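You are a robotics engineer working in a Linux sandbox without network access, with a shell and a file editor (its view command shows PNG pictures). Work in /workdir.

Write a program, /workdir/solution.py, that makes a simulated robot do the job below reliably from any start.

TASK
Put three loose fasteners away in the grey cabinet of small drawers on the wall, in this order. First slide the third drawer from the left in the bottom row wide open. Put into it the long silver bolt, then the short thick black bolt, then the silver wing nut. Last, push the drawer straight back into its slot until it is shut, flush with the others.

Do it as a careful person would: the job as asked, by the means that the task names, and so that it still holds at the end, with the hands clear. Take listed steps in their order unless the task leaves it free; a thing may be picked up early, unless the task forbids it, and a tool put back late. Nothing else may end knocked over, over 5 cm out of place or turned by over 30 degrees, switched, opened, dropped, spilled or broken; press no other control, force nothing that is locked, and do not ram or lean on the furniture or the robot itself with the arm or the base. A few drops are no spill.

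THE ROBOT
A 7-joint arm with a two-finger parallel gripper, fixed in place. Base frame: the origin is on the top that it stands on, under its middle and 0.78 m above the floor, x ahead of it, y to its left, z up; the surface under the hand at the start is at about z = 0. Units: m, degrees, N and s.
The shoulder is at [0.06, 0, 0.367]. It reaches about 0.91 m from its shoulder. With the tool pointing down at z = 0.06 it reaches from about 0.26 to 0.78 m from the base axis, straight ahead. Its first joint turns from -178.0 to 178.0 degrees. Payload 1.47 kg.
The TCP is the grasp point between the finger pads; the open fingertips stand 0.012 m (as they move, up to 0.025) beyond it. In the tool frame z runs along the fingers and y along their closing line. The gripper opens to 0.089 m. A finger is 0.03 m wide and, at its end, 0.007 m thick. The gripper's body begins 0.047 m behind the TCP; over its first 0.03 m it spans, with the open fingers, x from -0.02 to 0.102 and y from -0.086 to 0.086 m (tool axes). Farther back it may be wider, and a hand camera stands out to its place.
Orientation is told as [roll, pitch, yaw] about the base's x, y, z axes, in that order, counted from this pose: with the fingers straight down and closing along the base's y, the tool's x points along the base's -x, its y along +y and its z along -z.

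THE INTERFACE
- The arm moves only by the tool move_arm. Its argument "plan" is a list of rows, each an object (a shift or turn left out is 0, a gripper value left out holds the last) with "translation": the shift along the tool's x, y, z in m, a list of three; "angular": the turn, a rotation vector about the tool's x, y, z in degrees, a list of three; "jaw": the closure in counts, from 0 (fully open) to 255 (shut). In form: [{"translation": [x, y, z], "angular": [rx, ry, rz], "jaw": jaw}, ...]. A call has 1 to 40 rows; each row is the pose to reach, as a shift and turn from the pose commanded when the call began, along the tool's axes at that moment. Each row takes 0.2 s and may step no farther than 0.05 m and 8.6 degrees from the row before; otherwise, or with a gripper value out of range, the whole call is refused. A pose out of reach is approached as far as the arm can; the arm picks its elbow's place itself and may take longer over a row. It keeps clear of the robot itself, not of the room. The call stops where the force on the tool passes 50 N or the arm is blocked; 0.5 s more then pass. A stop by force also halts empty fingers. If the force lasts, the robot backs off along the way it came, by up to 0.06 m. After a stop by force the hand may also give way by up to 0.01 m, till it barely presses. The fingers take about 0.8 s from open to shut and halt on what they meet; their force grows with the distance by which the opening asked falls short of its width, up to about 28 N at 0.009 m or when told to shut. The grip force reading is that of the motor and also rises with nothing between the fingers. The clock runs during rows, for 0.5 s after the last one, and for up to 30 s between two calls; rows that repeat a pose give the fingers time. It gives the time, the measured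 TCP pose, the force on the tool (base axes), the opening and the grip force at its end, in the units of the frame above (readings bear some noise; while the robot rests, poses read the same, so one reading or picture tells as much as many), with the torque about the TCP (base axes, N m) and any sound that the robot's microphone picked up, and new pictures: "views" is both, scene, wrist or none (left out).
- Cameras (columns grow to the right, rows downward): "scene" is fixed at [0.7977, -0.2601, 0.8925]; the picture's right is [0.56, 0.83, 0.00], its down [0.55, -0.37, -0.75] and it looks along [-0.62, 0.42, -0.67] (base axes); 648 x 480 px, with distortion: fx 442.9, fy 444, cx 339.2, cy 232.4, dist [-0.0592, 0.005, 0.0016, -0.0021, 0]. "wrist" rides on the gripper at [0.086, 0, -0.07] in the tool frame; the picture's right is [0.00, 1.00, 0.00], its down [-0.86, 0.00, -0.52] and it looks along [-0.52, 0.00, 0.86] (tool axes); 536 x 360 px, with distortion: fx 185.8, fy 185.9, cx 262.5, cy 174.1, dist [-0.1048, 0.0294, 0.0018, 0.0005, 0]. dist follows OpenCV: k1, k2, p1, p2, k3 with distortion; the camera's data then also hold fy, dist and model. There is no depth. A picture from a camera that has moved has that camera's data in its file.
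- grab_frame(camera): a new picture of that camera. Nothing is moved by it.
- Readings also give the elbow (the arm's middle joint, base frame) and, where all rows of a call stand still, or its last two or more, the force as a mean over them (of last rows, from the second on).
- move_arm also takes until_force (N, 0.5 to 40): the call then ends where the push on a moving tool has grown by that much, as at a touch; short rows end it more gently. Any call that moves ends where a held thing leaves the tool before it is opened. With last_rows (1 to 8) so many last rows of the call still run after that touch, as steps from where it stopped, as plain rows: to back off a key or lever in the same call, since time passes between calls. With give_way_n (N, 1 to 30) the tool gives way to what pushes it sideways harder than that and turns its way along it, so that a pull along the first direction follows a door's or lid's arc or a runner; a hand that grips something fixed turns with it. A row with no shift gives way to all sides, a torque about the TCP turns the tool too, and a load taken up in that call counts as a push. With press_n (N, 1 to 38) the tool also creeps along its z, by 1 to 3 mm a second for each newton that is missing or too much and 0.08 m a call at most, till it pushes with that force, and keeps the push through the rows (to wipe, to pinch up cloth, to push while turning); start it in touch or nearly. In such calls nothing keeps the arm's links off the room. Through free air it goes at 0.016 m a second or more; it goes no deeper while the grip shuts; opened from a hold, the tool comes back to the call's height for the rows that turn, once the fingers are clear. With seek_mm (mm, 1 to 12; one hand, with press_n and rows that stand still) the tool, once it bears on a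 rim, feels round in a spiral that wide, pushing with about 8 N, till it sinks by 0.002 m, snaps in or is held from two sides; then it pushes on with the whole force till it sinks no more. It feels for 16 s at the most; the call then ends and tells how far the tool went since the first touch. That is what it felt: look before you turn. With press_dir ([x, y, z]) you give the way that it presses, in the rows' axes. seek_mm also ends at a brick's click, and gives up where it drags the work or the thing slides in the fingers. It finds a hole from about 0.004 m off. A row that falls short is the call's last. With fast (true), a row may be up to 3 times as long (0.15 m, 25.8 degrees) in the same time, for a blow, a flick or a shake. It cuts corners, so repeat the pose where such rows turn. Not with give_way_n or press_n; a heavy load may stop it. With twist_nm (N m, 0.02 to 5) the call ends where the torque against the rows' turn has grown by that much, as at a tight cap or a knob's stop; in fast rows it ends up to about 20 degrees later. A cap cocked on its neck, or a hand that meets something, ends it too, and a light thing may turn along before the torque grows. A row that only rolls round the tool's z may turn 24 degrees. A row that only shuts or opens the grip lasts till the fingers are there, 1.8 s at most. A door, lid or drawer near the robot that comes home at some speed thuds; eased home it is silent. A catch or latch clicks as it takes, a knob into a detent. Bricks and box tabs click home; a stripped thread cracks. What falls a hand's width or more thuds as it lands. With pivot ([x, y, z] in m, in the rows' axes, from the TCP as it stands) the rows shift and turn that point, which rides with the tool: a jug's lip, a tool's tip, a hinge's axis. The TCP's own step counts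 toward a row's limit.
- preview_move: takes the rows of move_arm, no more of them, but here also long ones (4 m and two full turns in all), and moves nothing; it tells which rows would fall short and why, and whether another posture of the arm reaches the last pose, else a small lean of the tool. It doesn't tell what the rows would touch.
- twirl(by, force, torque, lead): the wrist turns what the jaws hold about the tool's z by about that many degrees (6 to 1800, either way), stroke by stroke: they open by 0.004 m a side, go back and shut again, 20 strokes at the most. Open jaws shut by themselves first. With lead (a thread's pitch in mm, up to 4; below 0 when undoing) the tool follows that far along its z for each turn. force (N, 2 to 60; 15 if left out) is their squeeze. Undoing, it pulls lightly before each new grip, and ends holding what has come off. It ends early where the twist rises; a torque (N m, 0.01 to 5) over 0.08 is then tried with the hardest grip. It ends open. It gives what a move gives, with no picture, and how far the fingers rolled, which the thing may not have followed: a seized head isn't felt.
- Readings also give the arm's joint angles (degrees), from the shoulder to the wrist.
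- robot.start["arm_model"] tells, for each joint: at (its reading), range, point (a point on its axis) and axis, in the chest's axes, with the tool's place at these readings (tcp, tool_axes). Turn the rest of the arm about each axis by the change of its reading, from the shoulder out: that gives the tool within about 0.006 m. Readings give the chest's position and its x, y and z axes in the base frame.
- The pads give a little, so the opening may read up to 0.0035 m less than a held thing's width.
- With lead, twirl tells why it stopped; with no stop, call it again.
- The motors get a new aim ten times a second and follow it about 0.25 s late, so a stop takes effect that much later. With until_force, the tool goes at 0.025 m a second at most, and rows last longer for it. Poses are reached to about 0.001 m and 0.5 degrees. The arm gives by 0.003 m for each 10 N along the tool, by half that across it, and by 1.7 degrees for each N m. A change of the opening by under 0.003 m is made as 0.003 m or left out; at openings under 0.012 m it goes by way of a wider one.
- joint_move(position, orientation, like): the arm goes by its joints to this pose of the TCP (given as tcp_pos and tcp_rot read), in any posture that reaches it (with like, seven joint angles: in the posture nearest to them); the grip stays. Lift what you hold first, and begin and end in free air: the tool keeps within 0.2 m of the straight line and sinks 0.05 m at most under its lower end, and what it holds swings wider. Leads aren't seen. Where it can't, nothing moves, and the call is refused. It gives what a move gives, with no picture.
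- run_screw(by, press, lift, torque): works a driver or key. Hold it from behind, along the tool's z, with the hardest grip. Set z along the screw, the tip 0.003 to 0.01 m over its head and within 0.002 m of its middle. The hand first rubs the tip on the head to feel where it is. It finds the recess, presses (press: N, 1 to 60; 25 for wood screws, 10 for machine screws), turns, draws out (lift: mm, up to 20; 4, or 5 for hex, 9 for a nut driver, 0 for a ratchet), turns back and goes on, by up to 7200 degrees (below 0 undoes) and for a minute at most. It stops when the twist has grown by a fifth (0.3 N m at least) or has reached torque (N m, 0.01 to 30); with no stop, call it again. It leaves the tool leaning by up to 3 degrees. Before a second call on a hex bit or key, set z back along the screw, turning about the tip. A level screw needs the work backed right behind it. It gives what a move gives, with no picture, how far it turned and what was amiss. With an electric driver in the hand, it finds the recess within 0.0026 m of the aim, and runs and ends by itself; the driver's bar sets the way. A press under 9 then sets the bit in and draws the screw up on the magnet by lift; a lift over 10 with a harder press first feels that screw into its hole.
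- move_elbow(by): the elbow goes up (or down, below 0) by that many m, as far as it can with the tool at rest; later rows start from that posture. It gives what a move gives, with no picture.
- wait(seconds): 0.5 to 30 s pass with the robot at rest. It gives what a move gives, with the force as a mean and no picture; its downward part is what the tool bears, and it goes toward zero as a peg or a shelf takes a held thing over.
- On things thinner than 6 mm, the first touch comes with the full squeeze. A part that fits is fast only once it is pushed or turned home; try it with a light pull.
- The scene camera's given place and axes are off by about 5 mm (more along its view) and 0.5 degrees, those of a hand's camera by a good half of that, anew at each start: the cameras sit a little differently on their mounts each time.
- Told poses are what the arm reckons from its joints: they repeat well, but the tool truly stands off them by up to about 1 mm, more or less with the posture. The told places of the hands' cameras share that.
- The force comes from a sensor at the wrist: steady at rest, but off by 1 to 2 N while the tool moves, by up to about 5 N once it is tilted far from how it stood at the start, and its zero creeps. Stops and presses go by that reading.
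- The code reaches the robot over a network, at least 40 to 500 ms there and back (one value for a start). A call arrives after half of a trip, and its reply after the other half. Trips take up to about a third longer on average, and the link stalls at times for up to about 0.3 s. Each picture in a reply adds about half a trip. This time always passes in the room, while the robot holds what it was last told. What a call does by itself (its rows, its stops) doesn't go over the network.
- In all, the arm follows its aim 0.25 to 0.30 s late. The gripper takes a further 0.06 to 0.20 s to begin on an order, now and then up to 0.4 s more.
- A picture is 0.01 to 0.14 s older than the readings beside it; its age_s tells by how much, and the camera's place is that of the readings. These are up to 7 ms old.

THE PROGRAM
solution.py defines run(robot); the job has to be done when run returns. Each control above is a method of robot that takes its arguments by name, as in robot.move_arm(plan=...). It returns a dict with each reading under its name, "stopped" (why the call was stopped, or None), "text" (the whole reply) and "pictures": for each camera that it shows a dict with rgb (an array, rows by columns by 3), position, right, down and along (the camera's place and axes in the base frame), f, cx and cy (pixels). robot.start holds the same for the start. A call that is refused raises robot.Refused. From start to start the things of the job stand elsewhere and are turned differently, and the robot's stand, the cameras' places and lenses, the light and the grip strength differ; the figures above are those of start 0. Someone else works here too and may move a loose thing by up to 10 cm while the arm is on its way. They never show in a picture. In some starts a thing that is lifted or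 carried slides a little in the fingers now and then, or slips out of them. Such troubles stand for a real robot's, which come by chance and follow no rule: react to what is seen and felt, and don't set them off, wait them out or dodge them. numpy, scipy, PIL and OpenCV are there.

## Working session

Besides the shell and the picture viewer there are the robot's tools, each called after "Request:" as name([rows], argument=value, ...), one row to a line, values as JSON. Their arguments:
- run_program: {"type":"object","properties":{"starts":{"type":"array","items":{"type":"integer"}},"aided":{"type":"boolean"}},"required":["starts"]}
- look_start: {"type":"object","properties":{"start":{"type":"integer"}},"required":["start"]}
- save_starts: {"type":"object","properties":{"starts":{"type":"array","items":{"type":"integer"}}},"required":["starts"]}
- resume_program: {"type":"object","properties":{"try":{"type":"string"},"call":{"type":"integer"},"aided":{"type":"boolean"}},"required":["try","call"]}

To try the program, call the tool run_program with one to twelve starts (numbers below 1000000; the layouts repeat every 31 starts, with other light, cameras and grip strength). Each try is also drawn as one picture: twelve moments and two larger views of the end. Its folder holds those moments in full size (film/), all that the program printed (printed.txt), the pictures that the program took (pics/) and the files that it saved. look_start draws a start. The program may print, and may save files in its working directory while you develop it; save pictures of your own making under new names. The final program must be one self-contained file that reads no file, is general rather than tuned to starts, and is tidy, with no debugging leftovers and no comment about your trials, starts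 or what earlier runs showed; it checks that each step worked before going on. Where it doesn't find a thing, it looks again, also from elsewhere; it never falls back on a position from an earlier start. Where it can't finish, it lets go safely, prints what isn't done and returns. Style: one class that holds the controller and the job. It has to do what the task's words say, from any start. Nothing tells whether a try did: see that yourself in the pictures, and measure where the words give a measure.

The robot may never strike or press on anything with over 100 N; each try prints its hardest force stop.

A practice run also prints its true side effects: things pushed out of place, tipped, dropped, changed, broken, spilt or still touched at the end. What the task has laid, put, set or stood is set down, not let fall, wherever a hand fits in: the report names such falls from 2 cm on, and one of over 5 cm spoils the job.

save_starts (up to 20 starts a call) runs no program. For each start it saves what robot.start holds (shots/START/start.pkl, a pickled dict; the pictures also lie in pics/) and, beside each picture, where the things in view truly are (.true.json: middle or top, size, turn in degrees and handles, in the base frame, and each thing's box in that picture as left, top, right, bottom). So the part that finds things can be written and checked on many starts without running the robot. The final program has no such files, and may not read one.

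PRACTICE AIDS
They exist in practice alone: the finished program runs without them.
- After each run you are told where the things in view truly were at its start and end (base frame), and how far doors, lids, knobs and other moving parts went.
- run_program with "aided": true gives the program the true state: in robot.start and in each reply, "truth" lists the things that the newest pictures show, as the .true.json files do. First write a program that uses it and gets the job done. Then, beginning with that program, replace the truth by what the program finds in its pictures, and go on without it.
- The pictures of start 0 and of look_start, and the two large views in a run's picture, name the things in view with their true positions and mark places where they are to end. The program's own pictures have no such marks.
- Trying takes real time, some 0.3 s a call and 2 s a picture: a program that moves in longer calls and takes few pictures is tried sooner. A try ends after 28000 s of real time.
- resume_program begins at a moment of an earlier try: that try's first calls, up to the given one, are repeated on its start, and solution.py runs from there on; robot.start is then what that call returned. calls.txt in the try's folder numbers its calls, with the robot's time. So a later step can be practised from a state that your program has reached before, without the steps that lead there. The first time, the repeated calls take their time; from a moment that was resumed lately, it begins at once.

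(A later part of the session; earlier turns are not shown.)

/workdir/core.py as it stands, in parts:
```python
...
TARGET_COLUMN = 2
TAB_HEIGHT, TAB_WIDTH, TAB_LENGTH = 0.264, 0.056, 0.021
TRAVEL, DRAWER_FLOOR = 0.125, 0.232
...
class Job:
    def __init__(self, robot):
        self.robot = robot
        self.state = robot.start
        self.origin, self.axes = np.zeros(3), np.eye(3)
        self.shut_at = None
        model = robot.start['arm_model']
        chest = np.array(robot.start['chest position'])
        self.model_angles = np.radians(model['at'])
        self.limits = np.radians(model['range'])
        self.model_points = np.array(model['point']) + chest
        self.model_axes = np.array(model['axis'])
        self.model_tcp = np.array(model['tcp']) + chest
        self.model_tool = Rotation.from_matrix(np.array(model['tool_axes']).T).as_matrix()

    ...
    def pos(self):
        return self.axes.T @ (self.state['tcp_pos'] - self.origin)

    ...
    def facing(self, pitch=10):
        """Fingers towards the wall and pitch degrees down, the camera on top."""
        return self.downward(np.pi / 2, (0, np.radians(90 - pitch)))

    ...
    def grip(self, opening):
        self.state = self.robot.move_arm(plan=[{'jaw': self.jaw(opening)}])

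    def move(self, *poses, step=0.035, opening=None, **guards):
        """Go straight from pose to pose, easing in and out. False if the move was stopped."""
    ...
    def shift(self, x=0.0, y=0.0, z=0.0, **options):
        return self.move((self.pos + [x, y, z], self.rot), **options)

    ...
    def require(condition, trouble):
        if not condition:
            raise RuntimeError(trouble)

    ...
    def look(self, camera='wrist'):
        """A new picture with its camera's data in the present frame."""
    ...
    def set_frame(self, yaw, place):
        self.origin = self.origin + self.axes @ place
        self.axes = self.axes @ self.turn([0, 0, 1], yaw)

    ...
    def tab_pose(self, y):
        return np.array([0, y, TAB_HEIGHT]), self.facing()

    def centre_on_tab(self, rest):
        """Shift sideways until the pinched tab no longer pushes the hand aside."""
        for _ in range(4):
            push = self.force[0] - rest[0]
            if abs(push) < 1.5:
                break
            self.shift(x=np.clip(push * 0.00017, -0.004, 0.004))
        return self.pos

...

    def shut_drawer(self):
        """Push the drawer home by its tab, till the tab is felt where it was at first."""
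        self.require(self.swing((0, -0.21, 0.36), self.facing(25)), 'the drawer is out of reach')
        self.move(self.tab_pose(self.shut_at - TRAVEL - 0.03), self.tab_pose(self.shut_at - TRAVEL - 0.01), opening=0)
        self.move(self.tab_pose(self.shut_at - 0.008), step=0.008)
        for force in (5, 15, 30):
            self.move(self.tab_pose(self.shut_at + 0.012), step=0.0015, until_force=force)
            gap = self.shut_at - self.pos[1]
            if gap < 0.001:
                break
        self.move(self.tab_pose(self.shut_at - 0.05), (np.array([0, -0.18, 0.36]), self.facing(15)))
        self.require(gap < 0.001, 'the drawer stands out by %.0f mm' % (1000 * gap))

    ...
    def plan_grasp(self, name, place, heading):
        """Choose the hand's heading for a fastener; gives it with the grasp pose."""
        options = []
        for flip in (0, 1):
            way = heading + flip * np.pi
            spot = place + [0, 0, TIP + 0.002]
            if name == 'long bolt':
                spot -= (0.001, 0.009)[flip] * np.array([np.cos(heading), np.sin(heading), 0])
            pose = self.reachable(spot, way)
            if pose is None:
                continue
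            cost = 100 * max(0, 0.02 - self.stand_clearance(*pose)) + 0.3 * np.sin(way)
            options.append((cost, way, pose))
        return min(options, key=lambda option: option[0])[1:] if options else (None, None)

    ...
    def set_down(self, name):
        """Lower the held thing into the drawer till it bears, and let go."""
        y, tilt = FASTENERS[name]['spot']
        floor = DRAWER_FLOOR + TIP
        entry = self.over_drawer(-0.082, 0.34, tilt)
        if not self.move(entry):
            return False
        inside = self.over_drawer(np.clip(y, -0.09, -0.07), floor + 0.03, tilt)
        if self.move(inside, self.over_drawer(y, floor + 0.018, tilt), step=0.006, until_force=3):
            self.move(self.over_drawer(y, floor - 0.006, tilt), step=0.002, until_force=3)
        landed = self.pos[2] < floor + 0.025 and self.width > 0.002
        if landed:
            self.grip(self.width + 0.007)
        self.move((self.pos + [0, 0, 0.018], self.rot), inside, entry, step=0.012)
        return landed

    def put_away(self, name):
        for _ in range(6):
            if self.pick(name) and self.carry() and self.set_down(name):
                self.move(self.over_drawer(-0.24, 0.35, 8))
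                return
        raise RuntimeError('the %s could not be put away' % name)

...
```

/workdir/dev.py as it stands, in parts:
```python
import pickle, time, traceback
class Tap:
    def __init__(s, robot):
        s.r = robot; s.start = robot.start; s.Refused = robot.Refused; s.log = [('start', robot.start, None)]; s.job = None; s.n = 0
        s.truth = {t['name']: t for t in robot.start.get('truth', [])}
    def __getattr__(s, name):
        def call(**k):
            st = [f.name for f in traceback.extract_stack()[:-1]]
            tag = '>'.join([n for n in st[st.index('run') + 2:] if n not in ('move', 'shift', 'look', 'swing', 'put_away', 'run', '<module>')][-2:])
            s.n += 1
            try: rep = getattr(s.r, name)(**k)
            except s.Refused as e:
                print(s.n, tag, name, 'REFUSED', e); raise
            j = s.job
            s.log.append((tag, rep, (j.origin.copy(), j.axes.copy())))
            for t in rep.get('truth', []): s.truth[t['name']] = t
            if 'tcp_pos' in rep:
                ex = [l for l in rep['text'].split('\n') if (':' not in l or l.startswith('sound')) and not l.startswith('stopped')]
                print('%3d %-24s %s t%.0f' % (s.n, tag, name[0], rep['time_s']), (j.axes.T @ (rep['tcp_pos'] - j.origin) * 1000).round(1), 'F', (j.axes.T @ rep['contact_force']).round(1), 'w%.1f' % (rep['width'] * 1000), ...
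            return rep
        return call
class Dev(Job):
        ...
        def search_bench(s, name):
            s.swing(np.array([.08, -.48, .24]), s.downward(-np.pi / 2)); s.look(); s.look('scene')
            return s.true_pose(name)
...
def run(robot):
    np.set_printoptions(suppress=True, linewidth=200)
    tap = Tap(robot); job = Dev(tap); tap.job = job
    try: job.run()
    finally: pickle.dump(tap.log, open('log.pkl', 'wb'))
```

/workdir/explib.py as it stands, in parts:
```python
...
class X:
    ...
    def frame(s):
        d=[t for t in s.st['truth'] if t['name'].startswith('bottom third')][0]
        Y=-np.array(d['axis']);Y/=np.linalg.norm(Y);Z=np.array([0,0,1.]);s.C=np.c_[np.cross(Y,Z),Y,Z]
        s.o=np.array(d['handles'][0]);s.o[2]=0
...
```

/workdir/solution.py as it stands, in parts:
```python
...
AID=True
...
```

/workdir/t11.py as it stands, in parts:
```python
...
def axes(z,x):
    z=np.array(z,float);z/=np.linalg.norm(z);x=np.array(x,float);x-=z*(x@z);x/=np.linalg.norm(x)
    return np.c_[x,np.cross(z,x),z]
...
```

View /workdir/v/a.png

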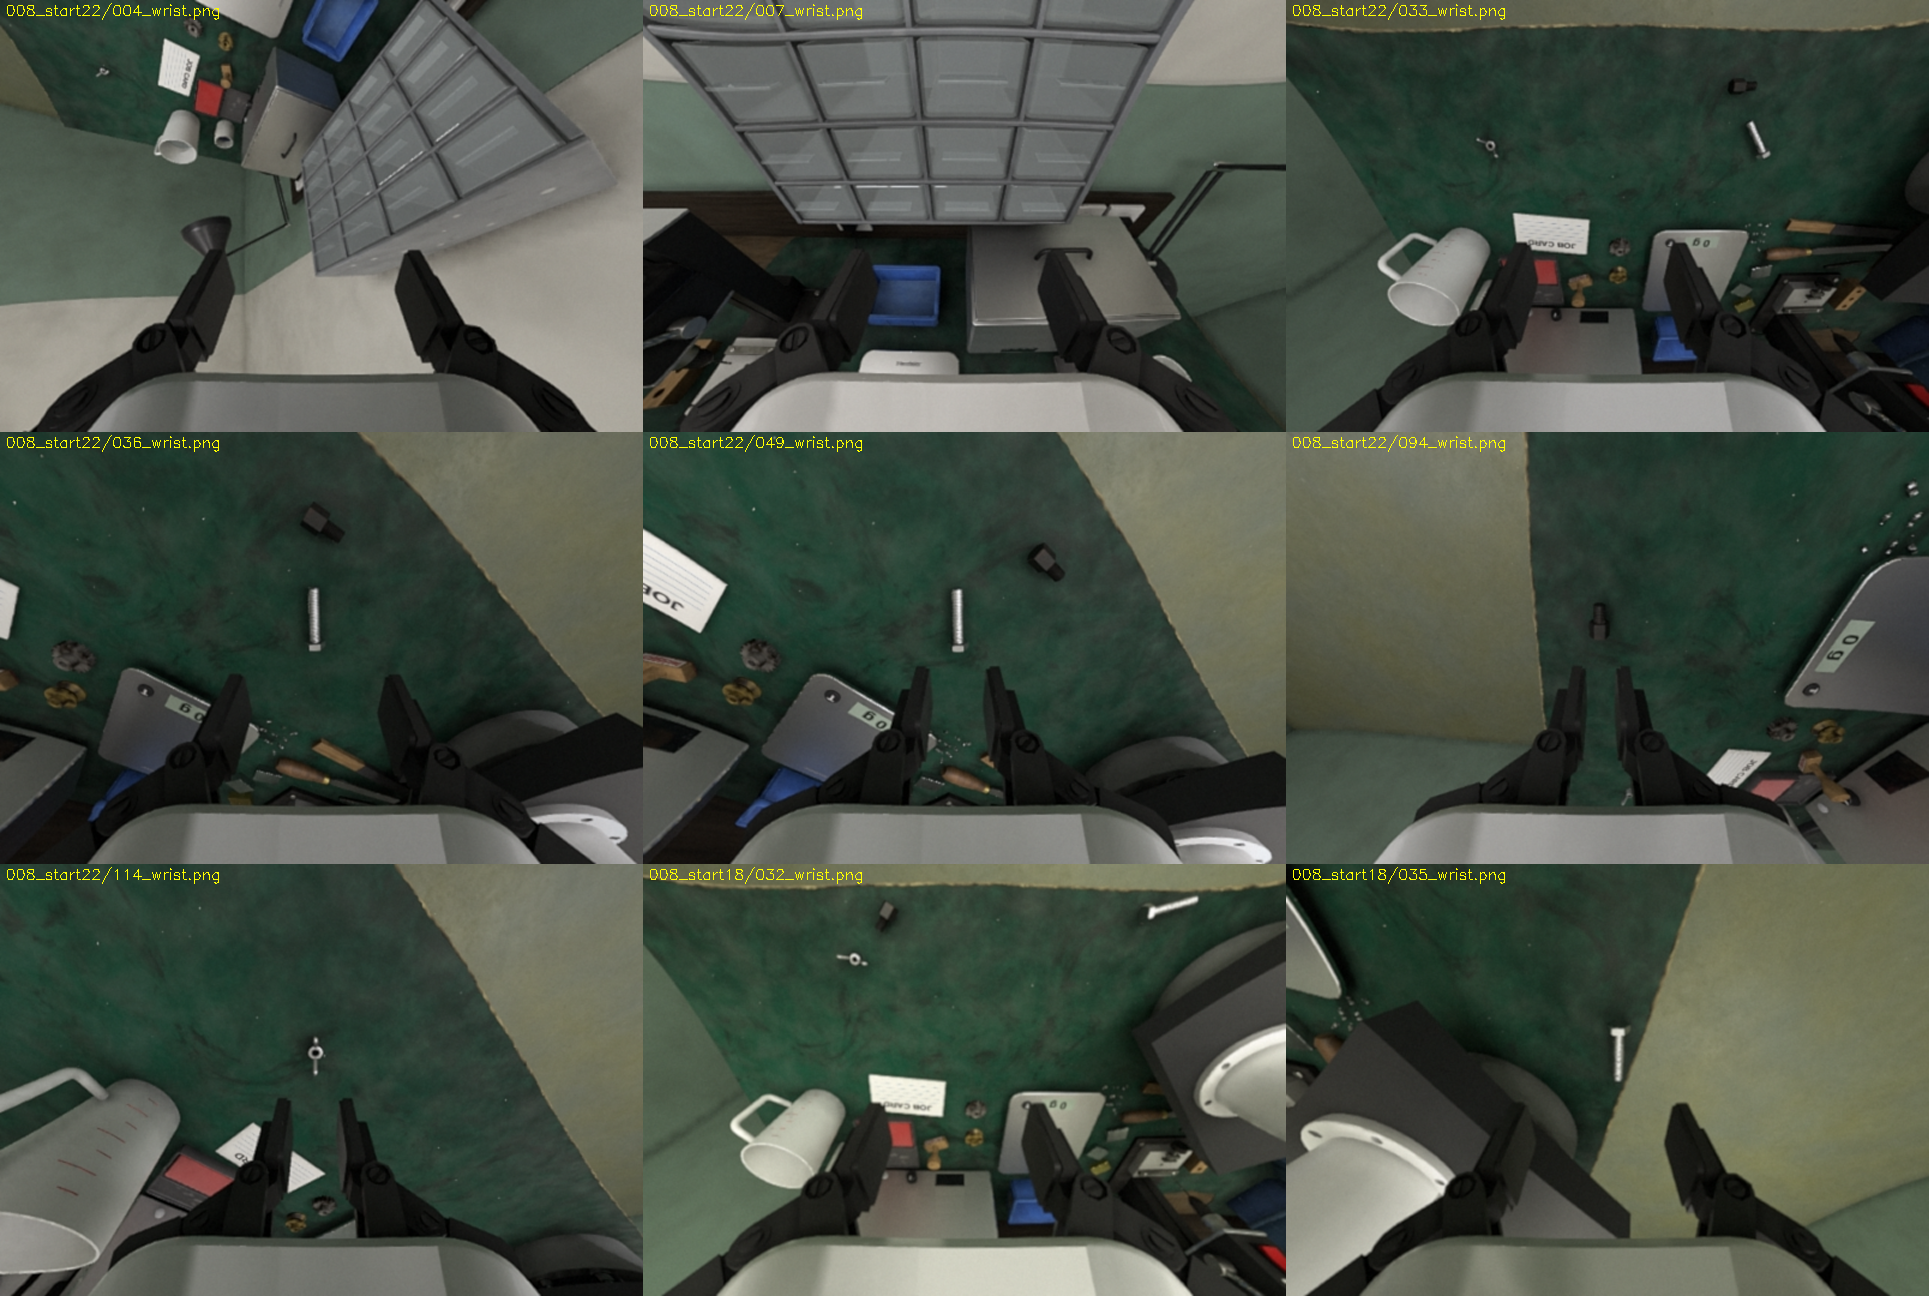

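```bash
cd /workdir && python3 - <<'E'
s=open('core.py').read()
a=s.index("    def centre_on_tab"); b=s.index("    def shut_drawer")
s=s[:a]+'''    def pinches_tab(self):
        return abs(self.width - TAB_WIDTH) < 0.004

    def open_drawer(self):
        """Feel where the shut drawer's tab ends, pinch it by its sides and draw it to the stop.

        The pinched tab draws the hand onto the drawer's middle line, which fixes the frame.
        """
        self.move(self.tab_pose(TAB_TOUCH - 0.04), self.tab_pose(TAB_TOUCH - 0.018), opening=0)
        self.require(not self.move(self.tab_pose(TAB_TOUCH + 0.015), step=0.002, until_force=3),
                     "the drawer's tab was not felt")
        self.set_frame(0, np.array([0, self.pos[1] - TAB_TOUCH, 0]))
        self.shift(y=-0.012)
        for _ in range(4):
            self.grip(TAB_WIDTH + 0.022)
            self.move(self.tab_pose(-0.030), step=0.008, until_force=4)
            self.grip(0)
            self.require(self.pinches_tab(), "the drawer's tab was not caught")
            aside = self.pos[0]
            self.set_frame(0, np.array([aside, 0, 0]))
            if abs(aside) < 0.0025:
                break
        start = self.pos[1]
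        self.move(self.tab_pose(start - TRAVEL + 0.008), step=0.01)
        self.set_frame(np.arctan2(self.pos[0], start - self.pos[1]), np.zeros(3))
        self.move(self.tab_pose(start - TRAVEL - 0.01), step=0.0015, until_force=6)
        opened = start - self.pos[1] > TRAVEL - 0.006 and self.pinches_tab()
        self.grip(TAB_WIDTH + 0.02)
        self.move((self.pos + [0, -0.035, 0], self.facing()), (np.array([0, -0.2, 0.36]), self.facing(25)))
        self.require(opened, 'the drawer did not open')

'''+s[b:]
s=s.replace("self.shut_at = None\n        ","").replace("self.shut_at","TAB_TOUCH")
s=s.replace("TAB_HEIGHT, TAB_WIDTH, TAB_LENGTH = 0.264, 0.056, 0.021","TAB_HEIGHT, TAB_WIDTH, TAB_TOUCH = 0.264, 0.056, -0.047")
s=s.replace("spot -= (0.001, 0.009)[flip]","spot += (0.008, 0.002)[flip]").replace("self.width + 0.007","self.width + 0.0045").replace("for _ in range(6):\n            if self.pick","for _ in range(9):\n            if self.pick")
open('core.py','w').write(s)
d=open('dev.py').read()
d=d.replace("class Tap:","LOG = []\ndef say(*a): LOG.append(' '.join(str(x) for x in a))\nclass Tap:").replace("print(","say(")
d=d.replace("(rep['stopped'] or '')[:110]","'g%.0f' % rep['gripper_force'], (rep['stopped'] or '').split(';')[0].replace('the force on the tool changed by as much as was asked', 'TOUCH')")
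d=d.replace("finally: pickle.dump(tap.log, open('log.pkl', 'wb'))","finally:\n        pickle.dump(tap.log, open('log.pkl', 'wb')); open('dev.txt', 'w').write('\\n'.join(LOG) + '\\n')")
d=d.replace("[.08, -.48, .24]","[.08, -.52, .24]")
d=d.replace("    if AID:\n","""    if AID:
        def carry(s):
            s.look(); return super().carry()
        def set_down(s, name):
            r = super().set_down(name); s.look(); say('    IN', name, [(n, (s.axes.T @ (t['centre'] - s.origin) * 1000).round(), round(t['yaw'] - np.degrees(np.arctan2(s.axes[1, 0], s.axes[0, 0]))), t['tilt']) for n, t in s.robot.truth.items() if n in ('bolt', 'black bolt', 'wing nut')]); return r
""").replace("s.look(); s.look('scene')","s.look()")
open('dev.py','w').write(d)
E
cat > mk.sh <<'E'
#!/bin/sh
(cat core.py; echo "AID=$1"; cat dev.py) > solution.py; python3 -c "import solution"
E
chmod +x mk.sh; ./mk.sh True
```

```text
(no output)
```

Request:
run_program(starts=[0,1,3,6,20,24,25,35], aided=true)

```text
start 0: the program ran to its end; ended at 172 s after 86 calls; force stops 0; side effects: none; picture: runs/009_start0/film.png
truly, at the start (base frame, m): bottom third small parts cabinet drawer middle [0.318, 0.551, 0.249], slid to 0.0 (shut 0.0, open 0.125); bolt middle [0.405, 0.072, 0.009], turned -149.0 degrees; black bolt middle [0.231, 0.014, 0.008], turned 52.0 degrees; wing nut middle [0.394, -0.115, 0.01], turned -32.0 degrees; top second small parts cabinet drawer middle [0.221, 0.551, 0.468], slid to 0.0 (shut 0.0, open 0.125); top third small parts cabinet drawer middle [0.318, 0.551, 0.468], slid to 0.0 (shut 0.0, open 0.125); top left small parts cabinet drawer middle [0.124, 0.551, 0.468], slid to 0.0 (shut 0.0, open 0.125); top right small parts cabinet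 drawer middle [0.415, 0.551, 0.468], slid to 0.0 (shut 0.0, open 0.125); second second small parts cabinet drawer middle [0.221, 0.551, 0.395], slid to 0.0 (shut 0.0, open 0.125); second third small parts cabinet drawer middle [0.318, 0.551, 0.395], slid to 0.0 (shut 0.0, open 0.125); second left small parts cabinet drawer middle [0.124, 0.551, 0.395], slid to 0.0 (shut 0.0, open 0.125); second right small parts cabinet drawer middle [0.415, 0.551, 0.395], slid to 0.0 (shut 0.0, open 0.125); third second small parts cabinet drawer middle [0.221, 0.551, 0.322], slid to 0.0 (shut 0.0, open 0.125); third third small parts cabinet drawer middle [0.318, 0.551, 0.322], slid to 0.0 (shut 0.0, open 0.125); third left small parts cabinet drawer middle [0.124, 0.551, 0.322], slid to 0.0 (shut 0.0, open 0.125); third right small parts cabinet drawer middle [0.415, 0.551, 0.322], slid to 0.0 (shut 0.0, open 0.125)
truly, at the end (base frame, m): bottom third small parts cabinet drawer middle [0.318, 0.551, 0.249], slid to 0.0 (shut 0.0, open 0.125); black bolt middle [0.323, 0.519, 0.24], turned 82.0 degrees; wing nut middle [0.292, 0.541, 0.237], turned -91.0 degrees; second third small parts cabinet drawer middle [0.318, 0.551, 0.395], slid to 0.0 (shut 0.0, open 0.125); third third small parts cabinet drawer middle [0.318, 0.551, 0.322], slid to 0.0 (shut 0.0, open 0.125); bath lid middle [0.46, 0.442, 0.196], turned 0.0 degrees; second second small parts cabinet drawer middle [0.221, 0.551, 0.395], slid to 0.0 (shut 0.0, open 0.125); second right small parts cabinet drawer middle [0.415, 0.551, 0.395], slid to 0.0 (shut 0.0, open 0.125); third second small parts cabinet drawer middle [0.221, 0.551, 0.322], slid to 0.0 (shut 0.0, open 0.125); third right small parts cabinet drawer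 middle [0.415, 0.551, 0.322], slid to 0.0 (shut 0.0, open 0.125); top third small parts cabinet drawer middle [0.318, 0.551, 0.468], slid to 0.0 (shut 0.0, open 0.125); top second small parts cabinet drawer middle [0.221, 0.551, 0.468], slid to 0.0 (shut 0.0, open 0.125); top right small parts cabinet drawer middle [0.415, 0.551, 0.468], slid to 0.0 (shut 0.0, open 0.125); bottom second small parts cabinet drawer middle [0.221, 0.551, 0.249], slid to 0.0 (shut 0.0, open 0.125); bottom right small parts cabinet drawer middle [0.415, 0.551, 0.249], slid to 0.0 (shut 0.0, open 0.125); second left small parts cabinet drawer middle [0.124, 0.551, 0.395], slid to 0.0 (shut 0.0, open 0.125)
truly, parts that move: bottom third small parts cabinet drawer slides from 0 (shut) to 125 (open) mm: 0 at the start, 0 to 124.8 on the way, 0 at the end; top second small parts cabinet drawer slides from 0 (shut) to 125 (open) mm: 0 at the start, 0 to 0 on the way, 0 at the end; top third small parts cabinet drawer slides from 0 (shut) to 125 (open) mm: 0 at the start, 0 to 0 on the way, 0 at the end; top left small parts cabinet drawer slides from 0 (shut) to 125 (open) mm: 0 at the start, 0 to 0 on the way, 0 at the end; top right small parts cabinet drawer slides from 0 (shut) to 125 (open) mm: 0 at the start, 0 to 0 on the way, 0 at the end; second second small parts cabinet drawer slides from 0 (shut) to 125 (open) mm: 0 at the start, 0 to 0 on the way, 0 at the end; second third small parts cabinet drawer slides from 0 (shut) to 125 (open) mm: 0 at the start, 0 to 0 on the way, 0 at the end; second left small parts cabinet drawer slides from 0 (shut) to 125 (open) mm: 0 at the start, 0 to 0 on the way, 0 at the end

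start 1: the program ran to its end; ended at 170 s after 76 calls; force stops 0; side effects: none; picture: runs/009_start1/film.png
truly, at the start (base frame, m): bottom third small parts cabinet drawer middle [0.756, 0.094, 0.249], slid to 0.0 (shut 0.0, open 0.125); bolt middle [0.294, -0.351, 0.009], turned -171.0 degrees; black bolt middle [0.467, -0.317, 0.008], turned 55.0 degrees; wing nut middle [0.514, -0.402, 0.01], turned -52.0 degrees
truly, at the end (base frame, m): bottom third small parts cabinet drawer middle [0.756, 0.094, 0.249], slid to 0.0 (shut 0.0, open 0.125); black bolt middle [0.727, 0.065, 0.24], turned 46.0 degrees; wing nut middle [0.749, 0.088, 0.244], turned -133.0 degrees; second third small parts cabinet drawer middle [0.756, 0.094, 0.395], slid to 0.0 (shut 0.0, open 0.125); third third small parts cabinet drawer middle [0.756, 0.094, 0.322], slid to 0.0 (shut 0.0, open 0.125); bath lid middle [0.779, -0.083, 0.196], turned -45.0 degrees; second second small parts cabinet drawer middle [0.688, 0.162, 0.395], slid to 0.0 (shut 0.0, open 0.125); second right small parts cabinet drawer middle [0.825, 0.025, 0.395], slid to 0.0 (shut 0.0, open 0.125); third second small parts cabinet drawer middle [0.688, 0.162, 0.322], slid to 0.0 (shut 0.0, open 0.125); third right small parts cabinet drawer middle [0.825, 0.025, 0.322], slid to 0.0 (shut 0.0, open 0.125); top third small parts cabinet drawer middle [0.756, 0.094, 0.468], slid to 0.0 (shut 0.0, open 0.125); top second small parts cabinet drawer middle [0.688, 0.162, 0.468], slid to 0.0 (shut 0.0, open 0.125); top right small parts cabinet drawer middle [0.825, 0.025, 0.468], slid to 0.0 (shut 0.0, open 0.125); bottom second small parts cabinet drawer middle [0.688, 0.162, 0.249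], slid to 0.0 (shut 0.0, open 0.125); bottom right small parts cabinet drawer middle [0.825, 0.025, 0.249], slid to 0.0 (shut 0.0, open 0.125); second left small parts cabinet drawer middle [0.619, 0.231, 0.395], slid to 0.0 (shut 0.0, open 0.125)
truly, parts that move: bottom third small parts cabinet drawer slides from 0 (shut) to 125 (open) mm: 0 at the start, 0 to 124.8 on the way, 0 at the end; top second small parts cabinet drawer slides from 0 (shut) to 125 (open) mm: 0 at the start, 0 to 0 on the way, 0 at the end; top left small parts cabinet drawer slides from 0 (shut) to 125 (open) mm: 0 at the start, 0 to 0 on the way, 0 at the end; top third small parts cabinet drawer slides from 0 (shut) to 125 (open) mm: 0 at the start, 0 to 0 on the way, 0 at the end; second second small parts cabinet drawer slides from 0 (shut) to 125 (open) mm: 0 at the start, 0 to 0 on the way, 0 at the end; second left small parts cabinet drawer slides from 0 (shut) to 125 (open) mm: 0 at the start, 0 to 0 on the way, 0 at the end; second third small parts cabinet drawer slides from 0 (shut) to 125 (open) mm: 0 at the start, 0 to 0 on the way, 0 at the end; top right small parts cabinet drawer slides from 0 (shut) to 125 (open) mm: 0 at the start, 0 to 0 on the way, 0 at the end

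start 3: the program ran to its end; ended at 176 s after 89 calls; force stops 0; side effects: none; picture: runs/009_start3/film.png
truly, at the start (base frame, m): bottom third small parts cabinet drawer middle [0.268, 0.601, 0.249], slid to 0.0 (shut 0.0, open 0.125); bolt middle [0.224, -0.07, 0.009], turned -152.0 degrees; bottom third small parts cabinet drawer inside top [0.268, 0.602, 0.232], turned 0.0 degrees; black bolt middle [0.481, 0.02, 0.008], turned 134.0 degrees; wing nut middle [0.633, 0.066, 0.01], turned 7.0 degrees
truly, at the end (base frame, m): bottom third small parts cabinet drawer middle [0.268, 0.601, 0.249], slid to 0.0 (shut 0.0, open 0.125); bottom third small parts cabinet drawer inside top [0.268, 0.602, 0.232], turned 0.0 degrees; black bolt middle [0.269, 0.558, 0.24], turned 89.0 degrees; wing nut middle [0.269, 0.594, 0.241], turned -89.0 degrees; second third small parts cabinet drawer middle [0.268, 0.601, 0.395], slid to 0.0 (shut 0.0, open 0.125); third third small parts cabinet drawer middle [0.268, 0.601, 0.322], slid to 0.0 (shut 0.0, open 0.125); bath lid middle [0.41, 0.492, 0.196], turned 0.0 degrees; second right small parts cabinet drawer middle [0.365, 0.601, 0.395], slid to 0.0 (shut 0.0, open 0.125); third right small parts cabinet drawer middle [0.365, 0.601, 0.322], slid to 0.0 (shut 0.0, open 0.125); second second small parts cabinet drawer middle [0.171, 0.601, 0.395], slid to 0.0 (shut 0.0, open 0.125); third second small parts cabinet drawer middle [0.171, 0.601, 0.322], slid to 0.0 (shut 0.0, open 0.125); top third small parts cabinet drawer middle [0.268, 0.601, 0.468], slid to 0.0 (shut 0.0, open 0.125); top right small parts cabinet drawer middle [0.365, 0.601, 0.468], slid to 0.0 (shut 0.0, open 0.125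); top second small parts cabinet drawer middle [0.171, 0.601, 0.468], slid to 0.0 (shut 0.0, open 0.125); bottom right small parts cabinet drawer middle [0.365, 0.601, 0.249], slid to 0.0 (shut 0.0, open 0.125); bottom second small parts cabinet drawer middle [0.171, 0.601, 0.249], slid to 0.0 (shut 0.0, open 0.125)
truly, parts that move: bottom third small parts cabinet drawer slides from 0 (shut) to 125 (open) mm: 0 at the start, 0 to 124.8 on the way, 0 at the end; top third small parts cabinet drawer slides from 0 (shut) to 125 (open) mm: 0 at the start, 0 to 0 on the way, 0 at the end; top second small parts cabinet drawer slides from 0 (shut) to 125 (open) mm: 0 at the start, 0 to 0 on the way, 0 at the end; top right small parts cabinet drawer slides from 0 (shut) to 125 (open) mm: 0 at the start, 0 to 0 on the way, 0 at the end; second third small parts cabinet drawer slides from 0 (shut) to 125 (open) mm: 0 at the start, 0 to 0 on the way, 0 at the end; second second small parts cabinet drawer slides from 0 (shut) to 125 (open) mm: 0 at the start, 0 to 0 on the way, 0 at the end; second right small parts cabinet drawer slides from 0 (shut) to 125 (open) mm: 0 at the start, 0 to 0 on the way, 0 at the end; third third small parts cabinet drawer slides from 0 (shut) to 125 (open) mm: 0 at the start, 0 to 0 on the way, 0 at the end

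start 6: the program ran to its end; ended at 186 s after 89 calls; force stops 0; side effects: none; picture: runs/009_start6/film.png
truly, at the start (base frame, m): bottom third small parts cabinet drawer middle [-0.058, 0.792, 0.249], slid to 0.0 (shut 0.0, open 0.125); bolt middle [0.526, 0.458, 0.009], turned 63.0 degrees; black bolt middle [0.234, 0.353, 0.008], turned 28.0 degrees; wing nut middle [0.505, 0.529, 0.01], turned -102.0 degrees; top left small parts cabinet drawer middle [-0.195, 0.654, 0.468], slid to 0.0 (shut 0.0, open 0.125); drill lever middle [-0.099, 0.375, 0.263], turned to -0.0 degrees (shut 0.0, open 72.0); second left small parts cabinet drawer middle [-0.195, 0.654, 0.395], slid to 0.0 (shut 0.0, open 0.125); third left small parts cabinet drawer middle [-0.195, 0.654, 0.322], slid to 0.0 (shut 0.0, open 0.125); top second small parts cabinet drawer middle [-0.127, 0.723, 0.468], slid to 0.0 (shut 0.0, open 0.125); second second small parts cabinet drawer middle [-0.127, 0.723, 0.395], slid to 0.0 (shut 0.0, open 0.125); drill switch middle [-0.134, 0.346, 0.192], turned to 0.0 degrees (shut 0.0, open 24.0); bottom left small parts cabinet drawer middle [-0.195, 0.654, 0.249], slid to 0.0 (shut 0.0, open 0.125); third second small parts cabinet drawer middle [-0.127, 0.723, 0.322], slid to 0.0 (shut 0.0, open 0.125); top third small parts cabinet drawer middle [-0.058, 0.792, 0.468], slid to 0.0 (shut 0.0, open 0.125); bottom second small parts cabinet drawer middle [-0.127, 0.723, 0.249], slid to 0.0 (shut 0.0, open 0.125); drill chuck middle [-0.156, 0.368, 0.117], turned to 0.0 degrees (shut 0.0, open 360.0)
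truly, at the end (base frame, m): bottom third small parts cabinet drawer middle [-0.058, 0.792, 0.249], slid to 0.0 (shut 0.0, open 0.125); bottom third small parts cabinet drawer inside top [-0.059, 0.793, 0.232], turned 45.0 degrees; black bolt middle [-0.033, 0.766, 0.24], turned -45.0 degrees; second third small parts cabinet drawer middle [-0.058, 0.792, 0.395], slid to 0.0 (shut 0.0, open 0.125); third third small parts cabinet drawer middle [-0.058, 0.792, 0.322], slid to 0.0 (shut 0.0, open 0.125); bath lid middle [0.119, 0.815, 0.196], turned 45.0 degrees; second right small parts cabinet drawer middle [0.01, 0.86, 0.395], slid to 0.0 (shut 0.0, open 0.125); second second small parts cabinet drawer middle [-0.127, 0.723, 0.395], slid to 0.0 (shut 0.0, open 0.125); third right small parts cabinet drawer middle [0.01, 0.86, 0.322], slid to 0.0 (shut 0.0, open 0.125); third second small parts cabinet drawer middle [-0.127, 0.723, 0.322], slid to 0.0 (shut 0.0, open 0.125); top third small parts cabinet drawer middle [-0.058, 0.792, 0.468], slid to 0.0 (shut 0.0, open 0.125); top right small parts cabinet drawer middle [0.01, 0.86, 0.468], slid to 0.0 (shut 0.0, open 0.125); top second small parts cabinet drawer middle [-0.127, 0.723, 0.468], slid to 0.0 (shut 0.0, open 0.125); bottom right small parts cabinet drawer middle [0.01, 0.86, 0.249], slid to 0.0 (shut 0.0, open 0.125); bottom second small parts cabinet drawer middle [-0.127, 0.723, 0.249], slid to 0.0 (shut 0.0, open 0.125); second left small parts cabinet drawer middle [-0.195, 0.654, 0.395], slid to 0.0 (shut 0.0, open 0.125)
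truly, parts that move: bottom third small parts cabinet drawer slides from 0 (shut) to 125 (open) mm: 0 at the start, 0 to 124.8 on the way, 0 at the end; top left small parts cabinet drawer slides from 0 (shut) to 125 (open) mm: 0 at the start, 0 to 0 on the way, 0 at the end; drill lever turns from 0 (shut) to 72 (open) degrees: -0 at the start, -0 to -0 on the way, -0 at the end; second left small parts cabinet drawer slides from 0 (shut) to 125 (open) mm: 0 at the start, 0 to 0 on the way, 0 at the end; third left small parts cabinet drawer slides from 0 (shut) to 125 (open) mm: 0 at the start, 0 to 0 on the way, 0 at the end; top second small parts cabinet drawer slides from 0 (shut) to 125 (open) mm: 0 at the start, 0 to 0 on the way, 0 at the end; second second small parts cabinet drawer slides from 0 (shut) to 125 (open) mm: 0 at the start, 0 to 0 on the way, 0 at the end; drill switch turns from 0 (shut) to 24 (open) degrees: 0 at the start, 0 to 0 on the way, 0 at the end

start 20: the program ran to its end; ended at 197 s after 90 calls; force stops 0; side effects: none; picture: runs/009_start20/film.png
truly, at the start (base frame, m): bottom third small parts cabinet drawer middle [0.368, 0.601, 0.249], slid to 0.0 (shut 0.0, open 0.125); bolt middle [0.391, 0.039, 0.009], turned -7.0 degrees; black bolt middle [0.484, -0.06, 0.008], turned 164.0 degrees; wing nut middle [0.751, -0.011, 0.01], turned -24.0 degrees
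truly, at the end (base frame, m): bottom third small parts cabinet drawer middle [0.368, 0.601, 0.249], slid to 0.0 (shut 0.0, open 0.125); bottom third small parts cabinet drawer inside top [0.368, 0.602, 0.232], turned 0.0 degrees; black bolt middle [0.371, 0.556, 0.24], turned 90.0 degrees; wing nut middle [0.369, 0.591, 0.241], turned -86.0 degrees; second third small parts cabinet drawer middle [0.368, 0.601, 0.395], slid to 0.0 (shut 0.0, open 0.125); third third small parts cabinet drawer middle [0.368, 0.601, 0.322], slid to 0.0 (shut 0.0, open 0.125); bath lid middle [0.51, 0.492, 0.196], turned 0.0 degrees; second right small parts cabinet drawer middle [0.465, 0.601, 0.395], slid to 0.0 (shut 0.0, open 0.125); second second small parts cabinet drawer middle [0.271, 0.601, 0.395], slid to 0.0 (shut 0.0, open 0.125); third right small parts cabinet drawer middle [0.465, 0.601, 0.322], slid to 0.0 (shut 0.0, open 0.125); third second small parts cabinet drawer middle [0.271, 0.601, 0.322], slid to 0.0 (shut 0.0, open 0.125); top third small parts cabinet drawer middle [0.368, 0.601, 0.468], slid to 0.0 (shut 0.0, open 0.125); top right small parts cabinet drawer middle [0.465, 0.601, 0.468], slid to 0.0 (shut 0.0, open 0.125); top second small parts cabinet drawer middle [0.271, 0.601, 0.468], slid to 0.0 (shut 0.0, open 0.125); bottom right small parts cabinet drawer middle [0.465, 0.601, 0.249], slid to 0.0 (shut 0.0, open 0.125); bottom second small parts cabinet drawer middle [0.271, 0.601, 0.249], slid to 0.0 (shut 0.0, open 0.125)
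truly, parts that move: bottom third small parts cabinet drawer slides from 0 (shut) to 125 (open) mm: 0 at the start, 0 to 124.8 on the way, 0 at the end; top third small parts cabinet drawer slides from 0 (shut) to 125 (open) mm: 0 at the start, 0 to 0 on the way, 0 at the end; top second small parts cabinet drawer slides from 0 (shut) to 125 (open) mm: 0 at the start, 0 to 0 on the way, 0 at the end; top right small parts cabinet drawer slides from 0 (shut) to 125 (open) mm: 0 at the start, 0 to 0 on the way, 0 at the end; second third small parts cabinet drawer slides from 0 (shut) to 125 (open) mm: 0 at the start, 0 to 0 on the way, 0 at the end; top left small parts cabinet drawer slides from 0 (shut) to 125 (open) mm: 0 at the start, 0 to 0 on the way, 0 at the end; second second small parts cabinet drawer slides from 0 (shut) to 125 (open) mm: 0 at the start, 0 to 0 on the way, 0 at the end; second right small parts cabinet drawer slides from 0 (shut) to 125 (open) mm: 0 at the start, 0 to 0 on the way, 0 at the end

start 24: the program ran to its end; ended at 190 s after 87 calls; force stops 0; side effects: none; picture: runs/009_start24/film.png
truly, at the start (base frame, m): bottom third small parts cabinet drawer middle [0.601, -0.369, 0.249], slid to 0.0 (shut 0.0, open 0.125); bolt middle [0.033, -0.204, 0.009], turned 59.0 degrees; black bolt middle [0.064, -0.315, 0.008], turned -4.0 degrees; wing nut middle [0.014, -0.443, 0.01], turned -35.0 degrees
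truly, at the end (base frame, m): bottom third small parts cabinet drawer middle [0.601, -0.369, 0.249], slid to 0.0 (shut 0.0, open 0.125); bottom third small parts cabinet drawer inside top [0.602, -0.369, 0.232], turned -90.0 degrees; black bolt middle [0.565, -0.368, 0.24], turned 0.0 degrees; wing nut middle [0.59, -0.369, 0.249], turned 0.0 degrees; second third small parts cabinet drawer middle [0.601, -0.369, 0.395], slid to 0.0 (shut 0.0, open 0.125); third third small parts cabinet drawer middle [0.601, -0.369, 0.322], slid to 0.0 (shut 0.0, open 0.125); bath lid middle [0.492, -0.51, 0.196], turned -90.0 degrees; second second small parts cabinet drawer middle [0.601, -0.272, 0.395], slid to 0.0 (shut 0.0, open 0.125); third second small parts cabinet drawer middle [0.601, -0.272, 0.322], slid to 0.0 (shut 0.0, open 0.125); second right small parts cabinet drawer middle [0.601, -0.466, 0.395], slid to 0.0 (shut 0.0, open 0.125); third right small parts cabinet drawer middle [0.601, -0.466, 0.322], slid to 0.0 (shut 0.0, open 0.125); top third small parts cabinet drawer middle [0.601, -0.369, 0.468], slid to 0.0 (shut 0.0, open 0.125); top second small parts cabinet drawer middle [0.601, -0.272, 0.468], slid to 0.0 (shut 0.0, open 0.125); top right small parts cabinet drawer middle [0.601, -0.466, 0.468], slid to 0.0 (shut 0.0, open 0.125); bottom second small parts cabinet drawer middle [0.601, -0.272, 0.249], slid to 0.0 (shut 0.0, open 0.125); bottom right small parts cabinet drawer middle [0.601, -0.466, 0.249], slid to 0.0 (shut 0.0, open 0.125)
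truly, parts that move: bottom third small parts cabinet drawer slides from 0 (shut) to 125 (open) mm: 0 at the start, 0 to 124.8 on the way, 0 at the end; top second small parts cabinet drawer slides from 0 (shut) to 125 (open) mm: 0 at the start, 0 to 0 on the way, 0 at the end; top third small parts cabinet drawer slides from 0 (shut) to 125 (open) mm: 0 at the start, 0 to 0 on the way, 0 at the end; top left small parts cabinet drawer slides from 0 (shut) to 125 (open) mm: 0 at the start, 0 to 0 on the way, 0 at the end; second second small parts cabinet drawer slides from 0 (shut) to 125 (open) mm: 0 at the start, 0 to 0 on the way, 0 at the end; second third small parts cabinet drawer slides from 0 (shut) to 125 (open) mm: 0 at the start, 0 to 0 on the way, 0 at the end; top right small parts cabinet drawer slides from 0 (shut) to 125 (open) mm: 0 at the start, 0 to 0 on the way, 0 at the end; second left small parts cabinet drawer slides from 0 (shut) to 125 (open) mm: 0 at the start, 0 to 0 on the way, 0 at the end

start 25: the program ran to its end; ended at 160 s after 100 calls; force stops 0; side effects: none; picture: runs/009_start25/film.png
truly, at the start (base frame, m): bottom third small parts cabinet drawer middle [0.615, 0.165, 0.249], slid to 0.0 (shut 0.0, open 0.125); bolt middle [0.218, -0.246, 0.009], turned 140.0 degrees; bottom third small parts cabinet drawer inside top [0.616, 0.166, 0.232], turned -45.0 degrees; black bolt middle [0.172, -0.163, 0.008], turned -144.0 degrees; wing nut middle [0.324, -0.437, 0.01], turned -46.0 degrees
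truly, at the end (base frame, m): bottom third small parts cabinet drawer middle [0.527, 0.077, 0.249], slid to 0.1238 (shut 0.0, open 0.125); bolt middle [0.543, 0.096, 0.24], turned -140.0 degrees; bottom third small parts cabinet drawer inside top [0.528, 0.078, 0.232], turned -45.0 degrees; black bolt middle [0.172, -0.163, 0.008], turned -144.0 degrees; wing nut middle [0.324, -0.437, 0.01], turned -46.0 degrees; digital scale tare button middle [0.31, -0.085, 0.019], slid to -0.0 (shut 0.0, open 0.002); steel gear middle [0.385, -0.131, 0.009], turned -45.0 degrees; digital scale middle [0.332, 0.014, 0.009], turned -45.0 degrees; brass pulley middle [0.435, -0.081, 0.011], turned -45.0 degrees; hand file middle [0.108, 0.158, 0.011], turned 139.0 degrees; aluminium blank middle [0.226, 0.12, 0.006], turned -31.0 degrees; job card middle [0.453, -0.233, 0.001], turned -51.0 degrees; inspection stamp middle [0.502, -0.12, 0.031], turned -22.0 degrees; aluminium blank middle [0.28, 0.144, 0.006], turned -72.0 degrees; drill lever middle [0.199, 0.205, 0.263], turned to -0.0 degrees (shut 0.0, open 72.0); drill switch middle [0.169, 0.24, 0.192], turned to 0.0 degrees (shut 0.0, open 24.0)
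truly, parts that move: bottom third small parts cabinet drawer slides from 0 (shut) to 125 (open) mm: 0 at the start, 0 to 124.8 on the way, 123.8 at the end; second second small parts cabinet drawer slides from 0 (shut) to 125 (open) mm: 0 at the start, 0 to 0 on the way, 0 at the end; third second small parts cabinet drawer slides from 0 (shut) to 125 (open) mm: 0 at the start, 0 to 0 on the way, 0 at the end; drill lever turns from 0 (shut) to 72 (open) degrees: -0 at the start, -0 to -0 on the way, -0 at the end; second third small parts cabinet drawer slides from 0 (shut) to 125 (open) mm: 0 at the start, 0 to 0 on the way, 0 at the end; third third small parts cabinet drawer slides from 0 (shut) to 125 (open) mm: 0 at the start, 0 to 0 on the way, 0 at the end; top second small parts cabinet drawer slides from 0 (shut) to 125 (open) mm: 0 at the start, 0 to 0 on the way, 0 at the end; bottom second small parts cabinet drawer slides from 0 (shut) to 125 (open) mm: 0 at the start, 0 to 0 on the way, 0 at the end
Not done: the black bolt could not be put away

start 35: the program ran to its end; ended at 170 s after 79 calls; force stops 0; side effects: none; picture: runs/009_start35/film.png
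truly, at the start (base frame, m): bottom third small parts cabinet drawer middle [0.756, 0.094, 0.249], slid to 0.0 (shut 0.0, open 0.125); bolt middle [0.32, -0.375, 0.009], turned -20.0 degrees; black bolt middle [0.512, -0.528, 0.008], turned -7.0 degrees; wing nut middle [0.537, -0.384, 0.01], turned -39.0 degrees; drill lever middle [0.34, 0.135, 0.263], turned to -0.0 degrees (shut 0.0, open 72.0); top left small parts cabinet drawer middle [0.619, 0.231, 0.468], slid to 0.0 (shut 0.0, open 0.125); top second small parts cabinet drawer middle [0.688, 0.162, 0.468], slid to 0.0 (shut 0.0, open 0.125); second left small parts cabinet drawer middle [0.619, 0.231, 0.395], slid to 0.0 (shut 0.0, open 0.125); second second small parts cabinet drawer middle [0.688, 0.162, 0.395], slid to 0.0 (shut 0.0, open 0.125); top third small parts cabinet drawer middle [0.756, 0.094, 0.468], slid to 0.0 (shut 0.0, open 0.125); drill switch middle [0.31, 0.169, 0.192], turned to 0.0 degrees (shut 0.0, open 24.0); second third small parts cabinet drawer middle [0.756, 0.094, 0.395], slid to 0.0 (shut 0.0, open 0.125); third left small parts cabinet drawer middle [0.619, 0.231, 0.322], slid to 0.0 (shut 0.0, open 0.125); third second small parts cabinet drawer middle [0.688, 0.162, 0.322], slid to 0.0 (shut 0.0, open 0.125); top right small parts cabinet drawer middle [0.825, 0.025, 0.468], slid to 0.0 (shut 0.0, open 0.125); third third small parts cabinet drawer middle [0.756, 0.094, 0.322], slid to 0.0 (shut 0.0, open 0.125)
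truly, at the end (base frame, m): bottom third small parts cabinet drawer middle [0.756, 0.094, 0.249], slid to 0.0 (shut 0.0, open 0.125); black bolt middle [0.728, 0.064, 0.24], turned 45.0 degrees; wing nut middle [0.746, 0.083, 0.248], turned -135.0 degrees; second third small parts cabinet drawer middle [0.756, 0.094, 0.395], slid to 0.0 (shut 0.0, open 0.125); third third small parts cabinet drawer middle [0.756, 0.094, 0.322], slid to 0.0 (shut 0.0, open 0.125); bath lid middle [0.779, -0.083, 0.196], turned -45.0 degrees; second right small parts cabinet drawer middle [0.825, 0.025, 0.395], slid to 0.0 (shut 0.0, open 0.125); second second small parts cabinet drawer middle [0.688, 0.162, 0.395], slid to 0.0 (shut 0.0, open 0.125); third right small parts cabinet drawer middle [0.825, 0.025, 0.322], slid to 0.0 (shut 0.0, open 0.125); third second small parts cabinet drawer middle [0.688, 0.162, 0.322], slid to 0.0 (shut 0.0, open 0.125); top third small parts cabinet drawer middle [0.756, 0.094, 0.468], slid to 0.0 (shut 0.0, open 0.125); top right small parts cabinet drawer middle [0.825, 0.025, 0.468], slid to 0.0 (shut 0.0, open 0.125); top second small parts cabinet drawer middle [0.688, 0.162, 0.468], slid to 0.0 (shut 0.0, open 0.125); bottom right small parts cabinet drawer middle [0.825, 0.025, 0.249], slid to 0.0 (shut 0.0, open 0.125); bottom second small parts cabinet drawer middle [0.688, 0.162, 0.249], slid to 0.0 (shut 0.0, open 0.125); second left small parts cabinet drawer middle [0.619, 0.231, 0.395], slid to 0.0 (shut 0.0, open 0.125)
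truly, parts that move: bottom third small parts cabinet drawer slides from 0 (shut) to 125 (open) mm: 0 at the start, 0 to 124.8 on the way, 0 at the end; drill lever turns from 0 (shut) to 72 (open) degrees: -0 at the start, -0 to -0 on the way, -0 at the end; top left small parts cabinet drawer slides from 0 (shut) to 125 (open) mm: 0 at the start, 0 to 0 on the way, 0 at the end; top second small parts cabinet drawer slides from 0 (shut) to 125 (open) mm: 0 at the start, 0 to 0 on the way, 0 at the end; second left small parts cabinet drawer slides from 0 (shut) to 125 (open) mm: 0 at the start, 0 to 0 on the way, 0 at the end; second second small parts cabinet drawer slides from 0 (shut) to 125 (open) mm: 0 at the start, 0 to 0 on the way, 0 at the end; top third small parts cabinet drawer slides from 0 (shut) to 125 (open) mm: 0 at the start, 0 to 0 on the way, 0 at the end; drill switch turns from 0 (shut) to 24 (open) degrees: 0 at the start, 0 to 0 on the way, 0 at the end
```

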